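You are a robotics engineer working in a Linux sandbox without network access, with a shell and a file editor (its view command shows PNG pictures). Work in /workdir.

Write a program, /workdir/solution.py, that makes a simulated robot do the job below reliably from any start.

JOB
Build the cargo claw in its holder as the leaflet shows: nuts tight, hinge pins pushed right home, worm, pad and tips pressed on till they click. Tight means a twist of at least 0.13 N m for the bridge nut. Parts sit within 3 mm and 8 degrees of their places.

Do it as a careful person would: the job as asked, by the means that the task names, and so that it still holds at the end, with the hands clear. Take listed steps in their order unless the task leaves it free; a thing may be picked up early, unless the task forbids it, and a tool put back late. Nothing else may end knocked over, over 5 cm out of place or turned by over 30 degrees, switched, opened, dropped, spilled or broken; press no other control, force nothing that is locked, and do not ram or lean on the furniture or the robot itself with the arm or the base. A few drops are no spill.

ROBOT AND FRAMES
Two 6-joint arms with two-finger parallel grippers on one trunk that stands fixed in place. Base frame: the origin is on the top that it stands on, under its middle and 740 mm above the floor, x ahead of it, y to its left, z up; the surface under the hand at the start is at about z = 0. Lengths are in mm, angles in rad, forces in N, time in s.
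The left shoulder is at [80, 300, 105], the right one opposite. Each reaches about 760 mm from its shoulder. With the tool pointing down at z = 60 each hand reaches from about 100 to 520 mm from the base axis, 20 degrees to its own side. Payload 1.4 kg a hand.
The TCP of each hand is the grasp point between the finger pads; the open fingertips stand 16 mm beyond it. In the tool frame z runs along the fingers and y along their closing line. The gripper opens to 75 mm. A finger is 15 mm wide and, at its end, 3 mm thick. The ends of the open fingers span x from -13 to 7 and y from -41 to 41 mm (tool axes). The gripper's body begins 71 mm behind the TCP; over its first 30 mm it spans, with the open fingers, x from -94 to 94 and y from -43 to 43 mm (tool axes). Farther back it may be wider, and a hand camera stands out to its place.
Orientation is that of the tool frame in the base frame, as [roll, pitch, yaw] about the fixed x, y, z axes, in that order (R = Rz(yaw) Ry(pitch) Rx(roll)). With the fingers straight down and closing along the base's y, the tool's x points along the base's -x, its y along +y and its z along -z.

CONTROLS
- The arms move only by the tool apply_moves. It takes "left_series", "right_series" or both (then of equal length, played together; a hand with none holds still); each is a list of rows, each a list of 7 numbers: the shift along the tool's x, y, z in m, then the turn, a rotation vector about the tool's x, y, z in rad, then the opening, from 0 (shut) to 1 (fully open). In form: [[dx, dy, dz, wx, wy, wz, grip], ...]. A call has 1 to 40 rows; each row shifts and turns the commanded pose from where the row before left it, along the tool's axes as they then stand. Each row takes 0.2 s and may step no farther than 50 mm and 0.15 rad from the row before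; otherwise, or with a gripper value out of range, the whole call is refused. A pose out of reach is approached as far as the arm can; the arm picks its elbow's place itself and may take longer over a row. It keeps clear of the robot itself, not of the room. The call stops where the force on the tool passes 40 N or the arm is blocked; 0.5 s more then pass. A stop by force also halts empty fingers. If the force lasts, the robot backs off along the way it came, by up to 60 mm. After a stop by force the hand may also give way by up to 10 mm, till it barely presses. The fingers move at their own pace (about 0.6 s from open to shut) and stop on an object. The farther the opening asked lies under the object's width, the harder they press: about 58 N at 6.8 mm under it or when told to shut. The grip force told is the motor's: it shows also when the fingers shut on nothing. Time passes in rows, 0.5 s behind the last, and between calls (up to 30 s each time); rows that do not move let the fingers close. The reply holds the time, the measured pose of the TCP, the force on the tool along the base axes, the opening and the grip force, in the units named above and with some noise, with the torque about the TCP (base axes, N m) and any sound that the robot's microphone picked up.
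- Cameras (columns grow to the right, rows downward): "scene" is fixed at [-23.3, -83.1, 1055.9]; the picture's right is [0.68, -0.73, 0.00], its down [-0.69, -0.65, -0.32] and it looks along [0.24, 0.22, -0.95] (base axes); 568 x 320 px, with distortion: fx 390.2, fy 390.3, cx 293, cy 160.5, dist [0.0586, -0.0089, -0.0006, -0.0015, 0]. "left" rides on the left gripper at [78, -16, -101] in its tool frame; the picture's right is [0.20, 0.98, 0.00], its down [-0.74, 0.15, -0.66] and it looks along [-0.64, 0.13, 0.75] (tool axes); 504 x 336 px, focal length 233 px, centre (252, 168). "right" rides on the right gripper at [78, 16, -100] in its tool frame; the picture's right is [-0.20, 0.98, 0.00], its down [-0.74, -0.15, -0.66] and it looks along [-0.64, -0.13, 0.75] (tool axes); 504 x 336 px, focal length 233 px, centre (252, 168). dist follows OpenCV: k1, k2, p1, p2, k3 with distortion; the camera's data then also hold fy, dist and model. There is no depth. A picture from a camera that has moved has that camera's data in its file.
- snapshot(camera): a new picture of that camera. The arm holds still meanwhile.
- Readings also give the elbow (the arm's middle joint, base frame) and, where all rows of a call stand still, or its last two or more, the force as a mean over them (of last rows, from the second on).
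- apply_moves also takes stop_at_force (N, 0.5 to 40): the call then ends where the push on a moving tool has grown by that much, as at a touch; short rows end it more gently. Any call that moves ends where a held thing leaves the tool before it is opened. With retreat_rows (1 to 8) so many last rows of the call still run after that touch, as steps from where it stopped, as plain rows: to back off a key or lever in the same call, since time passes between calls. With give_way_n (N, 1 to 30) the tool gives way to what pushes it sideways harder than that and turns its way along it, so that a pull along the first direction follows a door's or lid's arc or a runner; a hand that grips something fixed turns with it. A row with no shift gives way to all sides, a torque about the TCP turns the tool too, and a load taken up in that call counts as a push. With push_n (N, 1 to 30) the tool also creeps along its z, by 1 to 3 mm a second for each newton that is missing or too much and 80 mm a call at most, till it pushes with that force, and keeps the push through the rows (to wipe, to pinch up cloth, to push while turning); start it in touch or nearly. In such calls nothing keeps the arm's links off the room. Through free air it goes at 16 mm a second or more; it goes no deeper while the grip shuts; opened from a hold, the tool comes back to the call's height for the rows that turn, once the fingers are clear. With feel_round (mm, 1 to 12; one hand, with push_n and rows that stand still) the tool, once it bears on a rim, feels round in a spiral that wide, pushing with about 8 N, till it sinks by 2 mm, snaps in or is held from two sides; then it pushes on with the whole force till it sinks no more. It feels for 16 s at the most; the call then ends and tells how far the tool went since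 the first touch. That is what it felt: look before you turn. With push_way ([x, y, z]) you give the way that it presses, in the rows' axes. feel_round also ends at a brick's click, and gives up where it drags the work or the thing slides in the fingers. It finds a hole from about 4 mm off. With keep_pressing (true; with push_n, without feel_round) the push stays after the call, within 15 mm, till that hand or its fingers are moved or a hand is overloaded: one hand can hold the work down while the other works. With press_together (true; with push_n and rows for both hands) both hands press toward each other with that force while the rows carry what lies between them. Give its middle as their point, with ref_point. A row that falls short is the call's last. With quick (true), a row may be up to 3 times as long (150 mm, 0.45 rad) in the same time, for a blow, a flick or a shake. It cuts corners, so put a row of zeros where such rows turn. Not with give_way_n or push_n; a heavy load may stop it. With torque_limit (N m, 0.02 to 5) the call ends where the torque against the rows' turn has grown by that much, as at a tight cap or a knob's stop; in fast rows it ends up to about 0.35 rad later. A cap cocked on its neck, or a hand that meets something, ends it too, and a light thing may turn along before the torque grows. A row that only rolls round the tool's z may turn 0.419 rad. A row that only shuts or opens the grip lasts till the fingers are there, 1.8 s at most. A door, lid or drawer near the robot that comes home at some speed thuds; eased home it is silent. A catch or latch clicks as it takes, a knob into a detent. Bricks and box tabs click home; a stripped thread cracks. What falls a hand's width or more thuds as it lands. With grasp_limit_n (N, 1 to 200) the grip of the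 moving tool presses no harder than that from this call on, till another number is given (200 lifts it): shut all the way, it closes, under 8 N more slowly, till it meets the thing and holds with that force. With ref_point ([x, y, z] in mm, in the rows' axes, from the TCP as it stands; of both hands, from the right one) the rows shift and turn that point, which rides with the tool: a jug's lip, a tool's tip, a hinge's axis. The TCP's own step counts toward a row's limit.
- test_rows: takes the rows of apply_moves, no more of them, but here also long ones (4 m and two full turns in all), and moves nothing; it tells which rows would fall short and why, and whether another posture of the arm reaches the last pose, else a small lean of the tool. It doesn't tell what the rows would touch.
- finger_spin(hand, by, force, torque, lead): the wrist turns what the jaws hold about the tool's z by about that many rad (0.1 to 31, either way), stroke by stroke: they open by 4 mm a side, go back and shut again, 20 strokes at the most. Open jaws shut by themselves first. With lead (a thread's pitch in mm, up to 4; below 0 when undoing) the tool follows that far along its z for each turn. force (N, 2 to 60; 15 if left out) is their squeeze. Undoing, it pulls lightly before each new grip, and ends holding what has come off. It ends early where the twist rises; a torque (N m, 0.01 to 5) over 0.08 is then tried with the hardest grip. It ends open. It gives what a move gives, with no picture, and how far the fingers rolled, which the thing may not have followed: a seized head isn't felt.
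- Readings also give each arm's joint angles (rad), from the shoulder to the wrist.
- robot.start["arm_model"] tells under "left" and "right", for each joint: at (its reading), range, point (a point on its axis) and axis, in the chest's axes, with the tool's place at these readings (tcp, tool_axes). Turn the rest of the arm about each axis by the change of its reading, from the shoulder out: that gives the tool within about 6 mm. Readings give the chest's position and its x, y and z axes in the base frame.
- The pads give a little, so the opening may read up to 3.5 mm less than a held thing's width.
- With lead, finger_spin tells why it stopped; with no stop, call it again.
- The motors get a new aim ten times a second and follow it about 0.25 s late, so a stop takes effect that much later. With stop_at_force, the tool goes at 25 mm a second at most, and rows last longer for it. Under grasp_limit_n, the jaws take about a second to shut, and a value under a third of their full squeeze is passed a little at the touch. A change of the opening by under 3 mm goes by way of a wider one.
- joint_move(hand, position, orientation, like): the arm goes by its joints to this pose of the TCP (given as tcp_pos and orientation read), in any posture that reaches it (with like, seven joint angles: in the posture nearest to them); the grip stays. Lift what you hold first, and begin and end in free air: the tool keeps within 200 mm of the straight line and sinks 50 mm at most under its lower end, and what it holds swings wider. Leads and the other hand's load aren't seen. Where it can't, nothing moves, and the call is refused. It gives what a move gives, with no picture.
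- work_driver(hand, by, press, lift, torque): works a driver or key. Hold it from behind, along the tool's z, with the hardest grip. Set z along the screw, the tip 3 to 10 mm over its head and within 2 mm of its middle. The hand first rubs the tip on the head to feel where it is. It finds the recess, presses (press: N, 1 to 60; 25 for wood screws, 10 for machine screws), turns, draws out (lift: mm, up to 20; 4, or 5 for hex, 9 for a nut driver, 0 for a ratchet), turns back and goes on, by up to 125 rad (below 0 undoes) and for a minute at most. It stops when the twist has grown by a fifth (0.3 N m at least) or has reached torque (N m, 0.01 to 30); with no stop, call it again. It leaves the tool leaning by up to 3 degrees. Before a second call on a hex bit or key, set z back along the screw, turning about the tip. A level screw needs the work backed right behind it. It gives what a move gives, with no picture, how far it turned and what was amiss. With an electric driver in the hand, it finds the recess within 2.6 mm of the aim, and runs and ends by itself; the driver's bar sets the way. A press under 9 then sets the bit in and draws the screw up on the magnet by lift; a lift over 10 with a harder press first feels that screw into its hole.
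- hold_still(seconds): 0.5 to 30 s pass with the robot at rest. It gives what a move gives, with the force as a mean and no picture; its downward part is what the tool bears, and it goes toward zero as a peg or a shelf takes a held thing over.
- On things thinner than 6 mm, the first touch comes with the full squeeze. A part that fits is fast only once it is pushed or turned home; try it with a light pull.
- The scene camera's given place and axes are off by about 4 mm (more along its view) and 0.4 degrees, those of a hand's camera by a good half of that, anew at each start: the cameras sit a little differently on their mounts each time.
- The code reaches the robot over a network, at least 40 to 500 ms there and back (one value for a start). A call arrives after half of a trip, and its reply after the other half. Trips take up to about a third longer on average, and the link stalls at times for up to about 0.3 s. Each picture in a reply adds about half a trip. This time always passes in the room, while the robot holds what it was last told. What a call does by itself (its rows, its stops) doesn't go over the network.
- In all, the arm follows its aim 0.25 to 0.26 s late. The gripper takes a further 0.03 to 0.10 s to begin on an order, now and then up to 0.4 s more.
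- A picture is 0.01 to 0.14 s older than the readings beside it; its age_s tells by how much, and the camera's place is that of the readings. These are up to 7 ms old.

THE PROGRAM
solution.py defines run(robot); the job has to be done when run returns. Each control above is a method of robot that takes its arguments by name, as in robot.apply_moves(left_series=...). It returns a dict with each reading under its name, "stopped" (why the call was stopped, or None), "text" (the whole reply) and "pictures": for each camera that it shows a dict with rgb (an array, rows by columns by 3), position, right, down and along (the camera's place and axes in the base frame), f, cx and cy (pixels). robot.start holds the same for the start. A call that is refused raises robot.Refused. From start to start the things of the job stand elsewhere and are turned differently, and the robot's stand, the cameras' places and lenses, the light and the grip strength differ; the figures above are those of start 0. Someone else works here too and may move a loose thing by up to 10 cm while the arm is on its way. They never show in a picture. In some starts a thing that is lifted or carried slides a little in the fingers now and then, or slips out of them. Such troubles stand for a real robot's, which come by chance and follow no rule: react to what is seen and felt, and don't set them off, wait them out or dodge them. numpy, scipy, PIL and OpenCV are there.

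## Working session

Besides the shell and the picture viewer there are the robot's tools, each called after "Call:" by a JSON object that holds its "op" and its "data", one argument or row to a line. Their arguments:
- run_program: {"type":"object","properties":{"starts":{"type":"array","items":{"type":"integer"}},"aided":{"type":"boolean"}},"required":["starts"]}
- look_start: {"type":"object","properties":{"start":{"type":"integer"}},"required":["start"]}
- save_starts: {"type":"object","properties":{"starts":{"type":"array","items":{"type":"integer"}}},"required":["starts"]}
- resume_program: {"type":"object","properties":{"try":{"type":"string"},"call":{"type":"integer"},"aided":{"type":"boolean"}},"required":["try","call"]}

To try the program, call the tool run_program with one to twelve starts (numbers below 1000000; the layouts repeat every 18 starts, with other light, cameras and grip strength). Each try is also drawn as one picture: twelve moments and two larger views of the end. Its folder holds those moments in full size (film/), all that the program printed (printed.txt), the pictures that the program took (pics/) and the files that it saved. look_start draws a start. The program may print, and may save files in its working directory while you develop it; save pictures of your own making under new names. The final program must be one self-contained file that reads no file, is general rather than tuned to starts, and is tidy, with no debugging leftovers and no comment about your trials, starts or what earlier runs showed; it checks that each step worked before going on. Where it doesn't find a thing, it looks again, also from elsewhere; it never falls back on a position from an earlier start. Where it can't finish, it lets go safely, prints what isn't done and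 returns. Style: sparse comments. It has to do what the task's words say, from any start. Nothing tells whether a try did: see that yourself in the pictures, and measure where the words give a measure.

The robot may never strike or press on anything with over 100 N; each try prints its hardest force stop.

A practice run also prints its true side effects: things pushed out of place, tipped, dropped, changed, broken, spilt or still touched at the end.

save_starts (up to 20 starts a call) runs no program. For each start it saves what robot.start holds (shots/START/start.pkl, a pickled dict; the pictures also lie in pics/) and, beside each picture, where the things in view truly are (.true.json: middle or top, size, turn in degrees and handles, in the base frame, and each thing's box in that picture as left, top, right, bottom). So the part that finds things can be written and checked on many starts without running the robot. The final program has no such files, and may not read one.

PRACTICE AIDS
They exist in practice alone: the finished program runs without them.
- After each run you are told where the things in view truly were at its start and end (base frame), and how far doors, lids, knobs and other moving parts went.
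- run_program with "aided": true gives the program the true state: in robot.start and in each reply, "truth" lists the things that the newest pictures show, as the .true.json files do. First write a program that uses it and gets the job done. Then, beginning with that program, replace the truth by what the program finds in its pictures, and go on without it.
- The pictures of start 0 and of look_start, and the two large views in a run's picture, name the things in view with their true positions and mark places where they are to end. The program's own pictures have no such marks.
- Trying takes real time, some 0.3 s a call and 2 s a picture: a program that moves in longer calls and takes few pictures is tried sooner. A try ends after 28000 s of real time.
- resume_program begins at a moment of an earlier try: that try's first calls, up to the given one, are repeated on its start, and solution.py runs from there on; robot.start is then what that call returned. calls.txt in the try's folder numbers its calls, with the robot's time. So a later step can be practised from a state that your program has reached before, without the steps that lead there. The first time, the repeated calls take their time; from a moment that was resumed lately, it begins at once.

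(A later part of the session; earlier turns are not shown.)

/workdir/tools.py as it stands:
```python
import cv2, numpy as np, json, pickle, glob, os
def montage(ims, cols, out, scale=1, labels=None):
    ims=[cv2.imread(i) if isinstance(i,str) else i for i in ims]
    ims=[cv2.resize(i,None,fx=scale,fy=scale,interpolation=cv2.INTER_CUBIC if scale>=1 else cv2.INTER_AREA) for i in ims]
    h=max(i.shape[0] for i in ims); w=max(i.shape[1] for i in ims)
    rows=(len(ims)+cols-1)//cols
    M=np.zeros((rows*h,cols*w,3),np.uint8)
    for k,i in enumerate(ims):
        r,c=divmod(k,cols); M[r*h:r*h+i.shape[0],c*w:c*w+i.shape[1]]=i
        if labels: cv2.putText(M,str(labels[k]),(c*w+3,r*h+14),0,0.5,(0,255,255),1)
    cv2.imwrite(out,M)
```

```bash
cd /workdir && cat solution.py && wc -l src/*.py && cat lib.py && cat drive.py
```

```text
import sys; sys.path.insert(0,'/workdir')
from lib import *
import traceback,resource
class Cap(Exception): pass
def run(robot):
    t0=robot.start['clock']
    b=resume(robot,'023_start39/bench860.pkl' if t0>1480 else '023_start44/bench718.pkl'); robot=b.robot; send=Arm.send
    def snd(a,*k,**o):
        if robot.clock>t0+800: raise Cap()
        return send(a,*k,**o)
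    Arm.send=snd
    try:
        try:
            b.fit_fingers([f.seat for f in b.all(FINGER)]); log('DONE %.0f'%robot.clock,'fingers')
            if t0<1480:
                pin=[p for p in b.loose(PIN) if abs(p.centre()[1]-282)<8][0]
                seat=Seat(PIN, b.holder, CLEVISES[0] @ shift(HINGE[0], -12.9, HINGE[2]) @ turn_z(90), [(23.2, 1.4, 1.2), (16.3, 3, 3)], way=(1, 0, 0), nose=(23.2, 0, 0))
                b.attempt(lambda:b.transfer(b.next_move(pin,seat)),3)
        except Setback as e: log('FAILED %.0f'%robot.clock,e)
    except Cap: log('CAPPED')
    except Exception: log('CRASH',traceback.format_exc()[-900:])
    log('END',robot.clock,len(RECORD),'cpu %.0f'%time.process_time())
    pickle.dump(RECORD,open('rec.pkl','wb')); dump(b,'end.pkl')
   115 src/a_math.py
   171 src/b_solid.py
   197 src/c_fit.py
   427 src/d_arm.py
   184 src/e_parts.py
   291 src/f_world.py
   124 src/f_zfallen.py
    95 src/g_space.py
   246 src/h_bench.py
   200 src/i_plan.py
   426 src/j_hand.py
   307 src/k_job.py
  2783 total
import glob,os,sys,pickle,time
sys.path.insert(0,'/workdir')
for _f in sorted(glob.glob('/workdir/src/*.py')): exec(compile(open(_f).read(),_f,'exec'))
from tools import montage
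np.set_printoptions(precision=2,suppress=True,linewidth=170)
def draw(pic,lines,k=3,win=None,gam=0.7):
    im=pic.rgb[:,:,::-1]
    if win is None: win=(0,0,504,336)
    x0,y0,w,h=win
    M=np.array([[k,0,-k*x0+(k-1)/2],[0,k,-k*y0+(k-1)/2]],float)
    o=cv2.warpAffine(im,M,(int(w*k),int(h*k)),flags=cv2.INTER_CUBIC); o=(255*np.clip(o/230.,0,1)**gam).astype(np.uint8)
    for uv,c in lines:
        for i,p in enumerate(uv):
            q=M@[p[0],p[1],1]
            if abs(q).max()>1e4: continue
            cc=c if isinstance(c,tuple) else ((0,200,0) if c[i]>0.3 else (0,0,255))
            cv2.circle(o,(int(q[0]*8),int(q[1]*8)),8,cc,-1,cv2.LINE_AA,3)
    return o
def fituv(f): return (f.line.pic.project(apply(f.T,f.line.X)),f.w)
class Fake:
    def __init__(s,n): s.start=pickle.load(open(f'/workdir/shots/{n}/start.pkl','rb'))
DOWN=np.diag([-1,1,-1.])
def lean(a,t,p=(0,0,0),roll=0): return frame((turn_z(a)@turn_y(-t)@turn_z(roll))[:3,:3]@DOWN,p)
def which(robot):
    p=robot.start['pictures']['scene']['position']
    return int(np.argmin([np.linalg.norm(pickle.load(open(f'/workdir/shots/{s}/start.pkl','rb'))['pictures']['scene']['position']-p) for s in range(18)]))
def notes(t): return [l for l in t.split('\n') if l.strip() and not any(l.startswith(k) for k in ('clock','left_','right_','chest')) and 'allow a turn' not in l and l!='taken' and not l.startswith(('stops so far','hardest press'))]
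LOG=open('log.txt','w') if 'runs' in os.getcwd() else sys.stdout
def log(*a): print(*a,file=LOG,flush=True)
RECORD=[]; FITS=[]
class Spy:
    "wraps the robot: keeps the last truth"
    def __init__(s,robot): s.r=robot; s.start=robot.start; s.Refused=robot.Refused; s.truth=robot.start.get('truth'); s.clock=0; s.calls=0
    def __getattr__(s,k):
        f=getattr(s.r,k)
        def g(*a,**kw):
            r=f(*a,**kw); s.calls+=1; s.last=r; s.clock=r.get('clock',s.clock)
            if k=='snapshot': s.truth=r.get('truth')
            return r
        return g
def record(v,b,**kw):
    A=v.arm; os.makedirs('mine',exist_ok=True); j=os.path.abspath('mine/%03d.png'%len(RECORD)); cv2.imwrite(j,v.pic.rgb[:,:,::-1],[cv2.IMWRITE_PNG_COMPRESSION,1])
    RECORD.append(dict(h=A.name,png=j,f=v.pic.f,c=v.pic.centre+0.5,q=[a.q.copy() for a in b.arms],way=A.way.copy(),w=[a.width for a in b.arms],truth=b.robot.truth,C=A.camera()[0],**kw))
def replay(b,r):
    for a,q,w in zip(b.arms,r['q'],r['w']): a.note(a.link.pose(q)); a.width=w
    A=b.arms[r['h']=='right']; A.way=r['way'].copy()
    return A,Picture(dict(rgb=rgb_of(r),f=r['f'],cx=r['c'][0],cy=r['c'][1]))
def refine(builder,P,obs,fixed=(),iters=4,psig=3.0,wide=2.0,verbose=True):
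    """obs: list of dict(pic,T,T0,cov,others). joint fit of parameters and poses"""
    keys=[k for k in P if k not in fixed]; P=dict(P); P0=dict(P)
    for it in range(iters):
        sh=Shape(builder(P)); dV=[]
        for k in keys:
            Q=dict(P); Q[k]+=0.01; dV.append((np.vstack([V for V,_ in builder(Q)])-sh.V)/0.01)
        dV=np.array(dV); A=np.eye(len(keys))/psig**2; b=np.array([(P0[k]-P[k]) for k in keys])/psig**2; sc=[]
        for o in obs:
            f=Fit(o['pic'],sh,o['T0'],o['cov'],o.get('others',()),o['T'],(wide if it<iters-2 else 1.2,),step=o.get('step',2.5))
            o['T']=f.T; o['fit']=f; l=f.line; sc.append(f.score)
            if f.count<6: continue
            r,w,J=l.match(f.T,wide*0.7 if it<iters-2 else 0.8)
            e=sh.ends[l.edge]; dX=dV[:,e[:,0]]*(1-l.t)[None,:,None]+dV[:,e[:,1]]*l.t[None,:,None]
            K=np.einsum('knj,nj->nk',dX,J[:,:3]); pr=inv(o['cov'])
            Hjj=J.T@(J*w[:,None])+pr; Hjk=J.T@(K*w[:,None]); gj=J.T@(w*r)-pr@untwist(inv(o['T0'])@f.T)
            A+=K.T@(K*w[:,None])-Hjk.T@np.linalg.solve(Hjj,Hjk); b+=K.T@(w*r)-Hjk.T@np.linalg.solve(Hjj,gj)
        d=np.linalg.solve(A,b)
        for k,x in zip(keys,d): P[k]+=x
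    sd=np.sqrt(np.diag(inv(A)))
    if verbose: print('score',np.mean(sc).round(3),', '.join('%s=%.2f'%(k,P[k])+('?' if s>0.25 else '') for k,s in zip(keys,sd)))
    return P
def G(p): return type('o',(),p)
SH={'bearing bridge':'bridge','bridge nut':'nut','bronze bush':'bush','claw servo':'servo','hinge pin':'pin','palm pad':'pad','rubber tip':'tip','toothed finger':'finger','worm gear':'worm'}
def tpose(t):
    "pose of my model from a truth entry (upright things)"
    n=SH[t['name']]; c=t['centre']; y=t['yaw']; T=shift(c[0],c[1],t['foot_top_z'][0])
    if n=='servo': return T@turn_z(y+90)@shift(0,-10.1)
    if n=='finger': return T@turn_z(y)@shift(1.3)
    if n=='bridge': return T@turn_z(y+90)
    if n=='pin': return shift(*c)@turn_z(y+90)@shift(1)
    return T@turn_z(y)
class Rec:
    def __init__(s,d): s.start=pickle.load(open(d+'/start.pkl','rb')); s.rec=pickle.load(open(d+'/rec.pkl','rb'))
    def truths(s):
        T={}
        for r in s.rec:
            for t in r['truth'] or []:
                if t['name'] in SH: T[(t['name'],tuple(t['centre']))]=t
        return [T[k] for k in sorted(T)]
DBG=[]
def spy_views(b):
    "record every view"
    old=View.__init__
    def init(v,arm,things,pic=None):
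        old(v,arm,things,pic)
        if pic is None: record(v,b,tag=sys._getframe(1).f_code.co_name,clock=b.robot.clock)
    View.__init__=init
def truth_error(b,TR):
    o=[]
    for th in b.things:
        m=[t for t in TR if SH.get(t['name'])==th.kind.name and norm(tpose(t)[:3,3]-th.pose()[:3,3])<25]
        if m:
            e=tpose(m[0])[:3,3]-th.pose()[:3,3]; dy=0 if th.kind.round else wrap(yaw_of(tpose(m[0]))-yaw_of(th.pose()),360/len(th.kind.turns) if th.kind is not PIN else 360)
            if norm(e)>3.5 or abs(dy)>4: o.append('%s e%.0f y%.0f'%(th.kind.name,norm(e),dy))
        else: o.append('%s@%s/%.0f'%(th.kind.name,th.pose()[:2,3].round().astype(int),yaw_of(th.pose())))
    return ' '.join(o)
def dump(b,name='bench.pkl'):
    r=b.robot; b.robot=None
    for a in b.arms: a.robot=None
    class P(pickle.Pickler):
        def persistent_id(s,o):
            if isinstance(o,Kind): return ('k',o.name)
            if isinstance(o,Shape):
                for k in KINDS.values():
                    if k.shape is o: return ('s',k.name)
    P(open(name,'wb')).dump(b); b.robot=r
    for a in b.arms: a.robot=r
def undump(name,robot=None):
    class U(pickle.Unpickler):
        def persistent_load(s,p): return KINDS[p[1]] if p[0]=='k' else KINDS[p[1]].shape
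    b=U(open(name,'rb')).load(); b.robot=robot
    for a in b.arms: a.robot=robot
    return b
KINDS={k.name:k for k in PARTS+[HOLDER,RACK]}
SHOWN=[0]
def show(view,fits):
    "log the fits of a view and keep a picture of them"
    SHOWN[0]+=1; n=len(RECORD)-1
    log('    #%d'%n,' '.join('%s:%.2f/%.1f%s'%(t.kind.name,f.score,f.surprise,'' if f.good else '!') for t,f in fits), (untwist(inv(shift(*PINCH))@fits[0][0].local())[:3] if isinstance(fits[0][0].parent,Arm) else ''))
    if RECORD: RECORD[-1]['fits']=[(t.kind.name,f.T,f.good,f.line.pic.project(apply(f.T,f.line.X)).astype(np.float32),getattr(f,'w',np.zeros(len(f.line))).astype(np.float32)) for t,f in fits]; RECORD[-1]['items']=[(t.kind.name,inv(view.arm.camera()[0])@t.pose()) for t in view.things]; RECORD[-1]['lens']=view.arm.lens_pose()
def tell(b,part):
    m=[t for t in getattr(b.robot,'truth',None) or [] if SH.get(t['name'])==part.kind.name and norm(t['centre']-part.centre())<25]
    h=[t for t in getattr(b.robot,'truth',None) or [] if 'holder' in t['name']]
    return ['true %s yaw %s z %s'%(np.array(t['centre']),t['yaw'],t['foot_top_z']) for t in m]
def checkpoint(b):
    if 'runs' in os.getcwd():
        n=b.robot.calls; dump(b,'bench%d.pkl'%n); log('CHECKPOINT',n,b.robot.clock,'cpu %.0f'%time.process_time()); pickle.dump(RECORD,open('rec.pkl','wb'))

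def rgb_of(r): return cv2.imread(r['png'])[:,:,::-1].copy() if isinstance(r['png'],str) else cv2.imdecode(r['png'],1)
def pic_of(r): return Picture(dict(rgb=rgb_of(r),f=r['f'],cx=r['c'][0],cy=r['c'][1]))
def resume(robot,path):
    "continue from a checkpoint pickle"
    robot=Spy(robot); b=undump('/workdir/runs/'+path,robot); robot.calls=int(re.findall(r'\d+',path)[-1]); robot.clock=robot.start['clock']; spy_views(b)
    b.__dict__.setdefault('shunned',[])
    for a in b.arms:
        if not hasattr(a,'flex'): a.flex,a.strain=b.belief.add(0,a.FLEX/2),np.zeros(6)
    return b
BIAS=[0]
def TEST_BIAS(k): return BIAS[0]*(k==0)
import sys; sys.path.insert(0,'/workdir')
from lib import *
import traceback,resource
CAP=2450
class Cap(Exception): pass
def run(robot):
    robot=Spy(robot); b=Job(robot); pickle.dump(robot.start,open('start.pkl','wb')); spy_views(b)
    pins,send=Job.fit_pins,Arm.send
    def snd(a,*k,**o):
        if robot.clock>CAP: raise Cap()
        return send(a,*k,**o)
    def pin(b,seats):
        try: pins(b,seats)
        except Setback as e: log('FAILED %.0f'%robot.clock,'pins',e)
        except Cap: raise
        except Exception: log('CRASH',traceback.format_exc()[-900:])
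    Job.fit_pins,Arm.send=pin,snd
    try:
        b.wake(); b.attempt(b.survey,3); dump(b)
        log('SURVEY',robot.clock,[a.name for a in b.hands],b.ends,{k.name:len(b.all(k)) for k in PARTS if len(b.all(k))!=k.count})
        try:
            for step in b.build(): log('DONE %.0f'%robot.clock,step)
        except Setback as e: log('FAILED %.0f'%robot.clock,e)
        b.finish()
    except Cap: log('CAPPED')
    except Exception: log('CRASH',traceback.format_exc()[-900:])
    log('END',robot.clock,len(RECORD),'cpu %.0f'%time.process_time(),'rss',resource.getrusage(0).ru_maxrss//1000)
    pickle.dump(RECORD,open('rec.pkl','wb')); dump(b,'end.pkl')
```

Call:
{"op": "resume_program", "data": {
  "try": "023_start44",
  "call": 718,
  "aided": true
}}

```text
start 44: the program ran to its end; ended at 2225 s after 358 calls; force stops 0; side effects: none; picture: runs/024_start44/film.png
truly, at the start (base frame, mm): claw servo middle [230.0, -77.0, 22.0], turned -151.0 degrees; bronze bush middle [96.0, -149.0, 5.0], turned 85.0 degrees; toothed finger middle [370.0, 434.0, 61.0], turned 31.0 degrees; hinge pin middle [180.0, 429.0, 6.0], turned -101.0 degrees; toothed finger middle [399.0, 384.0, 61.0], turned 31.0 degrees; hinge pin middle [145.0, 281.0, 6.0], turned -90.0 degrees; toothed finger middle [429.0, 334.0, 61.0], turned 31.0 degrees; toothed finger middle [459.0, 284.0, 61.0], turned 31.0 degrees; worm gear middle [448.0, 162.0, 16.0], turned -29.0 degrees; bridge nut middle [243.0, -157.0, 7.0], turned -171.0 degrees; bridge nut middle [288.0, -200.0, 7.0], turned -24.0 degrees; palm pad middle [428.0, -262.0, 8.0], turned 163.0 degrees; rubber tip middle [462.0, 12.0, 10.0], turned 19.0 degrees; rubber tip middle [426.0, 8.0, 10.0], turned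 -142.0 degrees; rubber tip middle [370.0, -225.0, 10.0], turned 69.0 degrees; rubber tip middle [482.0, -130.0, 10.0], turned 50.0 degrees
truly, at the end (base frame, mm): bearing bridge middle [326.0, 133.0, 85.0], turned -92.0 degrees; toothed finger middle [358.0, 165.0, 102.0], turned 44.0 degrees; hinge pin middle [180.0, 429.0, 6.0], turned -101.0 degrees; toothed finger middle [347.0, 111.0, 101.0], turned -46.0 degrees; hinge pin middle [145.0, 281.0, 6.0], turned -90.0 degrees; toothed finger middle [294.0, 166.0, 102.0], turned 135.0 degrees; toothed finger middle [294.0, 102.0, 102.0], turned -136.0 degrees; bridge nut middle [299.0, 134.0, 95.0], turned -173.0 degrees; bridge nut middle [353.0, 133.0, 95.0], turned -10.0 degrees; palm pad middle [326.0, 133.0, 97.0], turned 177.0 degrees; rubber tip middle [370.0, -225.0, 10.0], turned 69.0 degrees; rubber tip middle [482.0, -130.0, 10.0], turned 50.0 degrees; screw-on aerial middle [356.0, 728.0, 40.0], turned -91.0 degrees; aerial foot middle [356.0, 728.0, 9.0], turned -90.0 degrees; flight board middle [321.0, 808.0, 7.0], turned -90.0 degrees; clip-in battery middle [461.0, 748.0, 22.0], turned -90.0 degrees
```

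```bash
cd /workdir && cat src/k_job.py
```

```text
# ---------------------------------------------------------------- the job

NUT_HOME, PITCH, TIGHT, STROKE = 88.2, 0.8, 0.25, 8
SNAP = (6.5, 10.5, 15, 20)
TIME_ALLOWED = 3000


def pokes():
    """Tool poses in which the jaws' tips are foremost along x, at the origin, as far up as a pin's head goes."""
    points = hand_points(2)
    for lean, cant, heading in itertools.product(range(0, 41, 10), (0, -15, 15), range(0, 360, 30)):
        T = shift(z=-0.5) @ turn_x(cant) @ turn_y(-lean) @ pointing(heading, 0) @ shift(-1, 0, -15)
        X = apply(T, points)
        x, y, z = max(X[(X[:, 2] < 8) & (abs(X[:, 1]) < 7)], key=lambda point: point[0] - 0.02 * point[2])
        if z < 3:
            yield moved(T, (-x, -y / 2, 0))


POKES = np.array(list(pokes()))


class Job(Handler):
    def __init__(self, robot):
        super().__init__(robot)
        self.shunned, self.lost = [], {}

    def find(self, kind):
        if len(self.all(kind)) < kind.count:
            self.recover(kind, self.lost.get(kind.name, self.holder.centre()))
        self.ghosts = []
        if not self.loose(kind):
            raise Setback(f"no {kind.name} was found")
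        return self.loose(kind)

    def transfer(self, move):
        log("MOVE %.0f" % self.robot.clock, move.seat.kind.name, move.arm.name, "%.1f" % move.cost, move.part.centre().round(), "->", move.seat.pose()[:3, 3].round(), "lean %.0f" % angle(move.hold[:3, 2], -UP), apply(move.hold, PINCH), move.out)  #dev
        # A stance that fails stays on this list.
        self.shunned.append((move.arm.name, move.part.pose() @ move.reach, 6))
        self.pick(move)
        self.shunned[-1] = move.arm.name, move.put, 2
        self.place(move.arm, move.seat)
        self.shunned.pop()

    def put_down(self, arm):
        """Stands the held part on bare table, or else lays it there."""
        self.check_grip(arm)
        part, terrain = arm.held, self.terrain(arm)
        cost = lambda spot: self.stance_for(arm, spot, terrain).cost + norm(spot.T[:3, 3] - arm.tool()[:3, 3]) / 100
        as_held = resting(turn_y(180), self.load_points(arm, arm.width + LOOSE)) @ part.local()
        for rest, askew in ((part.kind.upright, False), (part.kind.upright, True), (part.kind.side, True), (moved(as_held, 4 * UP), False)):
            spots = [(cost(spot), spot) for spots in self.spots(part.kind, rest, [arm], askew) for spot in spots]
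            least, spot = min(spots, key=lambda pair: pair[0], default=(np.inf, None))
            if np.isfinite(least):
                return self.place(arm, spot)
        raise Setback(f"there is no place for the {part.kind.name}")

    def free_hands(self):
        for arm in self.arms:
            if arm.refuge is not None:
                arm.relax()
                if not arm.held and arm.squeeze > 5:
                    arm.wait(3, max(arm.width, NUT.widths[0]) + 8)
                self.leave(arm, 35)
            if arm.held:
                self.put_down(arm)

    def attempt(self, step, tries):
        """Repeats a step until it succeeds, with free hands for each new try."""
        for _ in range(tries):
            try:
                self.free_hands()
                return step()
            except (Setback, self.robot.Refused, ValueError) as setback:
                log("SETBACK %.0f" % self.robot.clock, setback)  #dev
                if isinstance(setback, ValueError): log("CRASH", __import__("traceback").format_exc()[-900:])  #dev
                trouble = str(setback)
            if max(arm.clock for arm in self.arms) > TIME_ALLOWED:
                break
        raise Setback(trouble)

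    def fill_one(self, seats):
        empty = [seat for seat in seats if not seat.part]
        if not empty:
            return
        parts = self.find(seats[0].kind)
        for part, seat in itertools.product(parts, empty):
            *aside, short = self.offset(part, seat)
            if norm(aside) < 4 and -seat.sinks - 4 < short < seat.entry + 2:
                part.exit = -seat.way() * (seat.entry + HOVER - short)
                break
        else:
            part, seat = self.next_pair(parts, empty) if len(empty) > 1 else (parts[0], empty[0])
        for _ in range(3):
            move = self.next_move(part, seat)
            if move is NO_MOVE and part.kind is PIN and part.exit is not None:
                # It stands in its hole, so it can still be pushed home from behind.
                return self.count_in(part, seat)
            if move is NO_MOVE:
                self.forget(part)
                raise Setback(f"the {part.kind.name} cannot be reached")
            self.transfer(move)
            if seat.part or part not in self.things:
                return

    def fill(self, seats):
        for _ in range(len(seats) + 6):
            self.attempt(lambda: self.fill_one(seats), 8)
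            checkpoint(self)  #dev
            if all(seat.part for seat in seats):
                return [seat.part for seat in seats]
        raise Setback(f"the {seats[0].kind.name} cannot be brought to its place")

    def fit_fingers(self, seats):
        """Puts the fingers in, and sees that all still stand: until they are pinned, they may topple."""
        for _ in range(4):
            fingers = self.fill(seats)
            with contextlib.suppress(Setback):
                self.attempt(lambda: self.confirm(fingers), 1)
                return fingers
        raise Setback("a finger does not stay in its seat")

    def measure_pins(self, pins):
        """Looks from above how far the pins are in. One that is not there is forgotten."""
        readings, absences = dict.fromkeys(pins, 0), dict.fromkeys(pins, 0)
        for pin in pins:
            pin.put(self.holder, pin.seat.T @ shift(-1.5), spread([4, 0.4, 0.4], [4, 3, 3]))
        for view in self.views_round(np.mean([pin.centre() for pin in pins], 0), (220, 230, 250, 230, 280)):
            for pin in pins:
                if view.sees(pin) and 50 < angle(pin.centre() - view.arm.camera()[0][:3, 3], pin.seat.way()) < 130:
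                    fit = view.measure(pin, 0.68)
                    readings[pin] += fit.good
                    absences[pin] += fit.shown > 0.4 and fit.tinted < 0.3
            show(view, FITS)  #dev
            if min(readings.values()) > 1:
                break
        log("PINS %.0f" % self.robot.clock, list(readings.values()), np.array([self.offset(pin, pin.seat)[2] for pin in pins]), [tell(self, pin) for pin in pins])  #dev
        for pin in pins:
            if absences[pin] > 1 and not readings[pin]:
                self.forget(pin)

    def poke(self, pin, force):
        """Pushes a pin home by the end of its head, with the tips of the jaws."""
        seat, way = pin.seat, pin.seat.way()
        end = moved(seat.pose(), apply(pin.pose(), (-PIN_HEAD, 0, 0)) - seat.pose()[:3, 3] - 5 * way)
        choices = []
        for arm in self.hands:
            terrain, poses = self.terrain(arm), end @ POKES
            cost = np.max([self.ease(arm, terrain, moved(poses, UP * rise), hand_points(2)[::2]) for rise in (0, 12, 25)], 0)
            cost += self.ease(arm, self.terrain(arm, pin), moved(poses, 8 * way), hand_points(2)[::2])
            choices += [(c + 0.7 * (arm is not self.active), arm, T) for c, T in zip(cost, poses) if np.isfinite(c)]
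        for _, arm, T in sorted(choices, key=lambda choice: choice[0])[:8]:
            self.use(arm)
            if arm.admits(T):
                break
        else:
            raise Setback("the pin's head cannot be reached")
        log("POKE %.0f" % self.robot.clock, arm.name, "%.1f" % _, T[:3, 2], T[:3, 0])  #dev
        tip, goal = apply(inv(T) @ end, (0, 0, 0)), inv(self.holder.pose()) @ T
        self.travel(arm, arm.joints_for(moved(T, 25 * UP)), 2)
        self.gauge(View(arm, self.things))
        T = self.holder.pose() @ goal
        arm.refuge = moved(T, 25 * UP)
        self.go(arm, 35, arm.refuge, T, rest=2)
        arm.settle(T, tip, leeway(way, 1.5, 2.5, 4, 4))
        log("  poking", arm.error(T, tip)[:3], arm.force)  #dev
        arm.advance(way, tip, 7 + max(self.offset(pin, seat)[2], 0))
        log("  poking", arm.error(T, tip)[:3], arm.force)  #dev
        arm.push(force * way, tip)
        log("  poking", arm.error(T, tip)[:3], arm.force)  #dev
        arm.rock(force * way, (force - 2.5) / 3 * seat.axes()[:2], tip)
        log("  poking", arm.error(T, tip)[:3], arm.force)  #dev
        arm.relax()
        self.go(arm, 35, T)
        self.leave(arm)

    def fit_pins(self, seats):
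        """Puts the pins in, and goes over those that are seen to stand out."""
        unsure = seats
        for count in range(7):
            self.fill(seats)
            pins = [seat.part for seat in unsure]
            self.attempt(lambda: self.measure_pins(pins), 3)
            short = {seat: self.offset(seat.part, seat)[2] if seat.part else np.inf for seat in unsure}
            unsure = [seat for seat in unsure if short[seat] > (0.6, 1.2, 1.2, 1.6, 1.6, 2, 2)[count]]
            if not unsure:
                return
            for seat in filter(lambda seat: seat.part, unsure):
                with contextlib.suppress(Setback):
                    if short[seat] > (9, 2.5)[count % 2]:
                        self.unseat(seat.part, seat.part.pose())
                    else:
                        self.attempt(lambda: self.poke(seat.part, 4 + min(count, 4)), 2)
        raise Setback("a pin does not go home")

    def widest_sweep(self, nut):
        """The move that takes hold of a nut on its stud, and the turns that the hand can make from there."""
        turns, choices = frame(spin(2, rad(np.arange(0, -720, -STROKE)))), []
        points, home = hand_points(NUT.widths[0] + 10)[::2], moved(nut.pose(), UP * (NUT_HOME - nut.local()[2, 3]))
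        for arm in self.hands:
            terrain = self.terrain(arm, nut)
            for grip, cost in zip(NUT.grips[NUT.costs < 4], NUT.costs[NUT.costs < 4]):
                ease = np.max([self.ease(arm, terrain, moved(home @ turns @ grip, UP * rise), points) for rise in (0, 25)], 0)
                for _, run in itertools.groupby(range(len(turns)), lambda k: ease[k] < 3):
                    run = list(run)[1:-1]
                    if len(run) > 4 and ease[run[0]] < 3:
                        hold, effort = turns[run[0]] @ grip, 30 / len(run) + cost + ease[run].mean() / 2
                        move = Move(effort, arm, nut, None, hold, hold, NUT.widths[0], 20 * UP, None)
                        choices.append((move, turns[:len(run)]))
        if not choices:
            raise Setback("the nut cannot be reached")
        return min(choices, key=lambda choice: choice[0].cost)

    def stroke(self, arm, poses, free):
        """Turns a gripped nut through tool poses, after so many free steps one by one until it is tight.
        Returns the number of steps made."""
        reached = int(np.clip(free, 0, len(poses) - 1))
        if reached and not arm.sweep(poses[:reached + 1], -2.5 * UP, PINCH):
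            return int(np.argmin([norm(rotvec(arm.tool()[:3, :3].T @ T[:3, :3])) for T in poses]))
        while reached < len(poses) - 1 and arm.moment[2] < TIGHT and arm.width > NUT.widths[0] - 4:
            reached += 1
            arm.sweep(poses[reached:reached + 1], -2.5 * UP, PINCH)
            log("  twisted", reached, arm.moment)  #dev
        return reached

    def tighten(self, nut):
        """Screws a nut down, stroke by stroke, until the twist shows it to be tight."""
        move, turns = self.widest_sweep(nut)
        arm, opening = move.arm, move.width + 10
        log("TIGHTEN %.0f" % self.robot.clock, arm.name, "lean %.0f" % angle(move.hold[:3, 2], -UP), STROKE * len(turns))  #dev
        self.approach(move, opening)
        for count in range(3600 // (STROKE * len(turns))):
            left = nut.origin[2, 3] - NUT_HOME
            free = (left - 0.1) / PITCH * 360 / STROKE
            arm.shut(30 if free > len(turns) else 200)
            if abs(arm.width - move.width + 1) > 3:
                raise Setback("the jaws missed the nut")
            reached = self.stroke(arm, nut.pose() @ turns @ move.hold, free)
            tight = arm.moment[2] > TIGHT
            log("  stroke %.0f" % self.robot.clock, "%.2f" % left, reached, arm.moment, arm.force, arm.width, arm.squeeze, tell(self, nut))  #dev
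            nut.origin = moved(nut.origin, -UP * min(PITCH * STROKE * reached / 360, left))
            if tight:
                arm.relax()
            arm.wait(2, opening)
            if tight:
                arm.refuge = moved(arm.tool(), move.out)
                self.leave(arm)
                view = View(arm, self.things)  #dev
                log("  tight", tell(self, nut))  #dev
                if left > 1.5:
                    raise Setback("the nut binds before it is down")
                return
            arm.sweep(nut.pose() @ turns[reached::-1] @ move.hold, 0 * UP, PINCH)
            if count % 4 == 0:
                self.gauge(View(arm, self.things))
            arm.settle(nut.pose() @ move.hold, PINCH, leeway(UP, 1.8, 1.6, 3, 8), 2)
        raise Setback("the nut does not get tight")

    def build(self):
        """Does the leaflet's steps, and yields the name of each as it is done."""
        holder, snug = self.holder, spread(0.15, [0.2, 0.2, 0.01])
        servo, = self.fill([Seat(SERVO, holder, shift(z=26.65), [(8, 0.75, 0.9)], (3,), sinks=12, jams=1.5,
                                 play=spread([0.4, 0.45, 0.1], [0.15, 0.15, 0.7]))])
        yield "servo"
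        worm, = self.fill([Seat(WORM, servo, shift(z=37.5), [(6.5, 1.3, 1.3)], SNAP, True, play=snug)])
        yield "worm"
        self.fill([Seat(BUSH, worm, shift(z=21.4), [(10.6, 1.3, 1.3)], play=snug)])
        yield "bush"
        bridge, = self.fill([Seat(BRIDGE, holder, shift(z=77), [(21.65, 1.3, 1.3), (7.1, 3, 3)], (5, 9), jams=1.5)])
        yield "bridge"
        for nut in self.fill([Seat(NUT, holder, shift(x, 0, 93), [(5.65, 1.3, 1.3)], play=snug) for x in (-STUD, STUD)]):
            self.attempt(lambda: self.tighten(nut), 4)
        yield "nuts"
        self.fill([Seat(PAD, bridge, shift(z=11.65), [(6.35, 1.3, 1.3)], SNAP, True, play=snug)])
        yield "pad"
        hinge = adjoint(shift(z=HINGE[2] - 51.6))
        play = hinge @ spread([0.5, 0.25, 0.15], [0.4, 1.3, 0.6]) @ hinge.T
        ledges = [(45.5, 3.5, 4, 1.2), (28.5, 3, 3, 1.2), (22, 3, 0.7, 1.2), (5.9, 1, 3)]
        fingers = self.fit_fingers([Seat(FINGER, holder, clevis @ shift(HINGE[0], 0, 51.6), ledges, (3,), play=play)
                                    for clevis in CLEVISES])
        yield "fingers"
        rolls = np.array([turn @ turn_x(deg) for turn in PIN.turns for deg in (0, -4, 4, -6.5, 6.5)])
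        self.fit_pins([Seat(PIN, holder, clevis @ shift(HINGE[0], -12.9, HINGE[2]) @ turn_z(90), [(23.2, 1.4, 1.2), (16.3, 3, 3)],
                            (5, 10), jams=-7, slack=4.5, way=(1, 0, 0), nose=(23.2, 0, 0), turns=rolls, play=spread(0.4, [3, 2, 2]))
                       for clevis in CLEVISES])
        yield "pins"
        self.fill([Seat(TIP, finger, shift(4.9, 0, 89.8), [(11.2, 1, 1)], SNAP, True) for finger in fingers])
        yield "tips"

    def finish(self):
        """Lets go of whatever is held, and takes the hands away."""
        try:
            self.attempt(lambda: self.use(None), 4)
        except Setback as trouble:
            print("The hands could not be cleared:", trouble)


def run(robot):
    job, left = Job(robot), ["servo", "worm", "bush", "bridge", "nuts", "pad", "fingers", "pins", "tips"]
    try:
        job.wake()
        job.attempt(job.survey, 3)
        for step in job.build():
            left.remove(step)
        print("The claw is built.")
    except Setback as trouble:
        print(f"Stopped: {trouble}. Not done: {', '.join(left)}.")
    job.finish()
```

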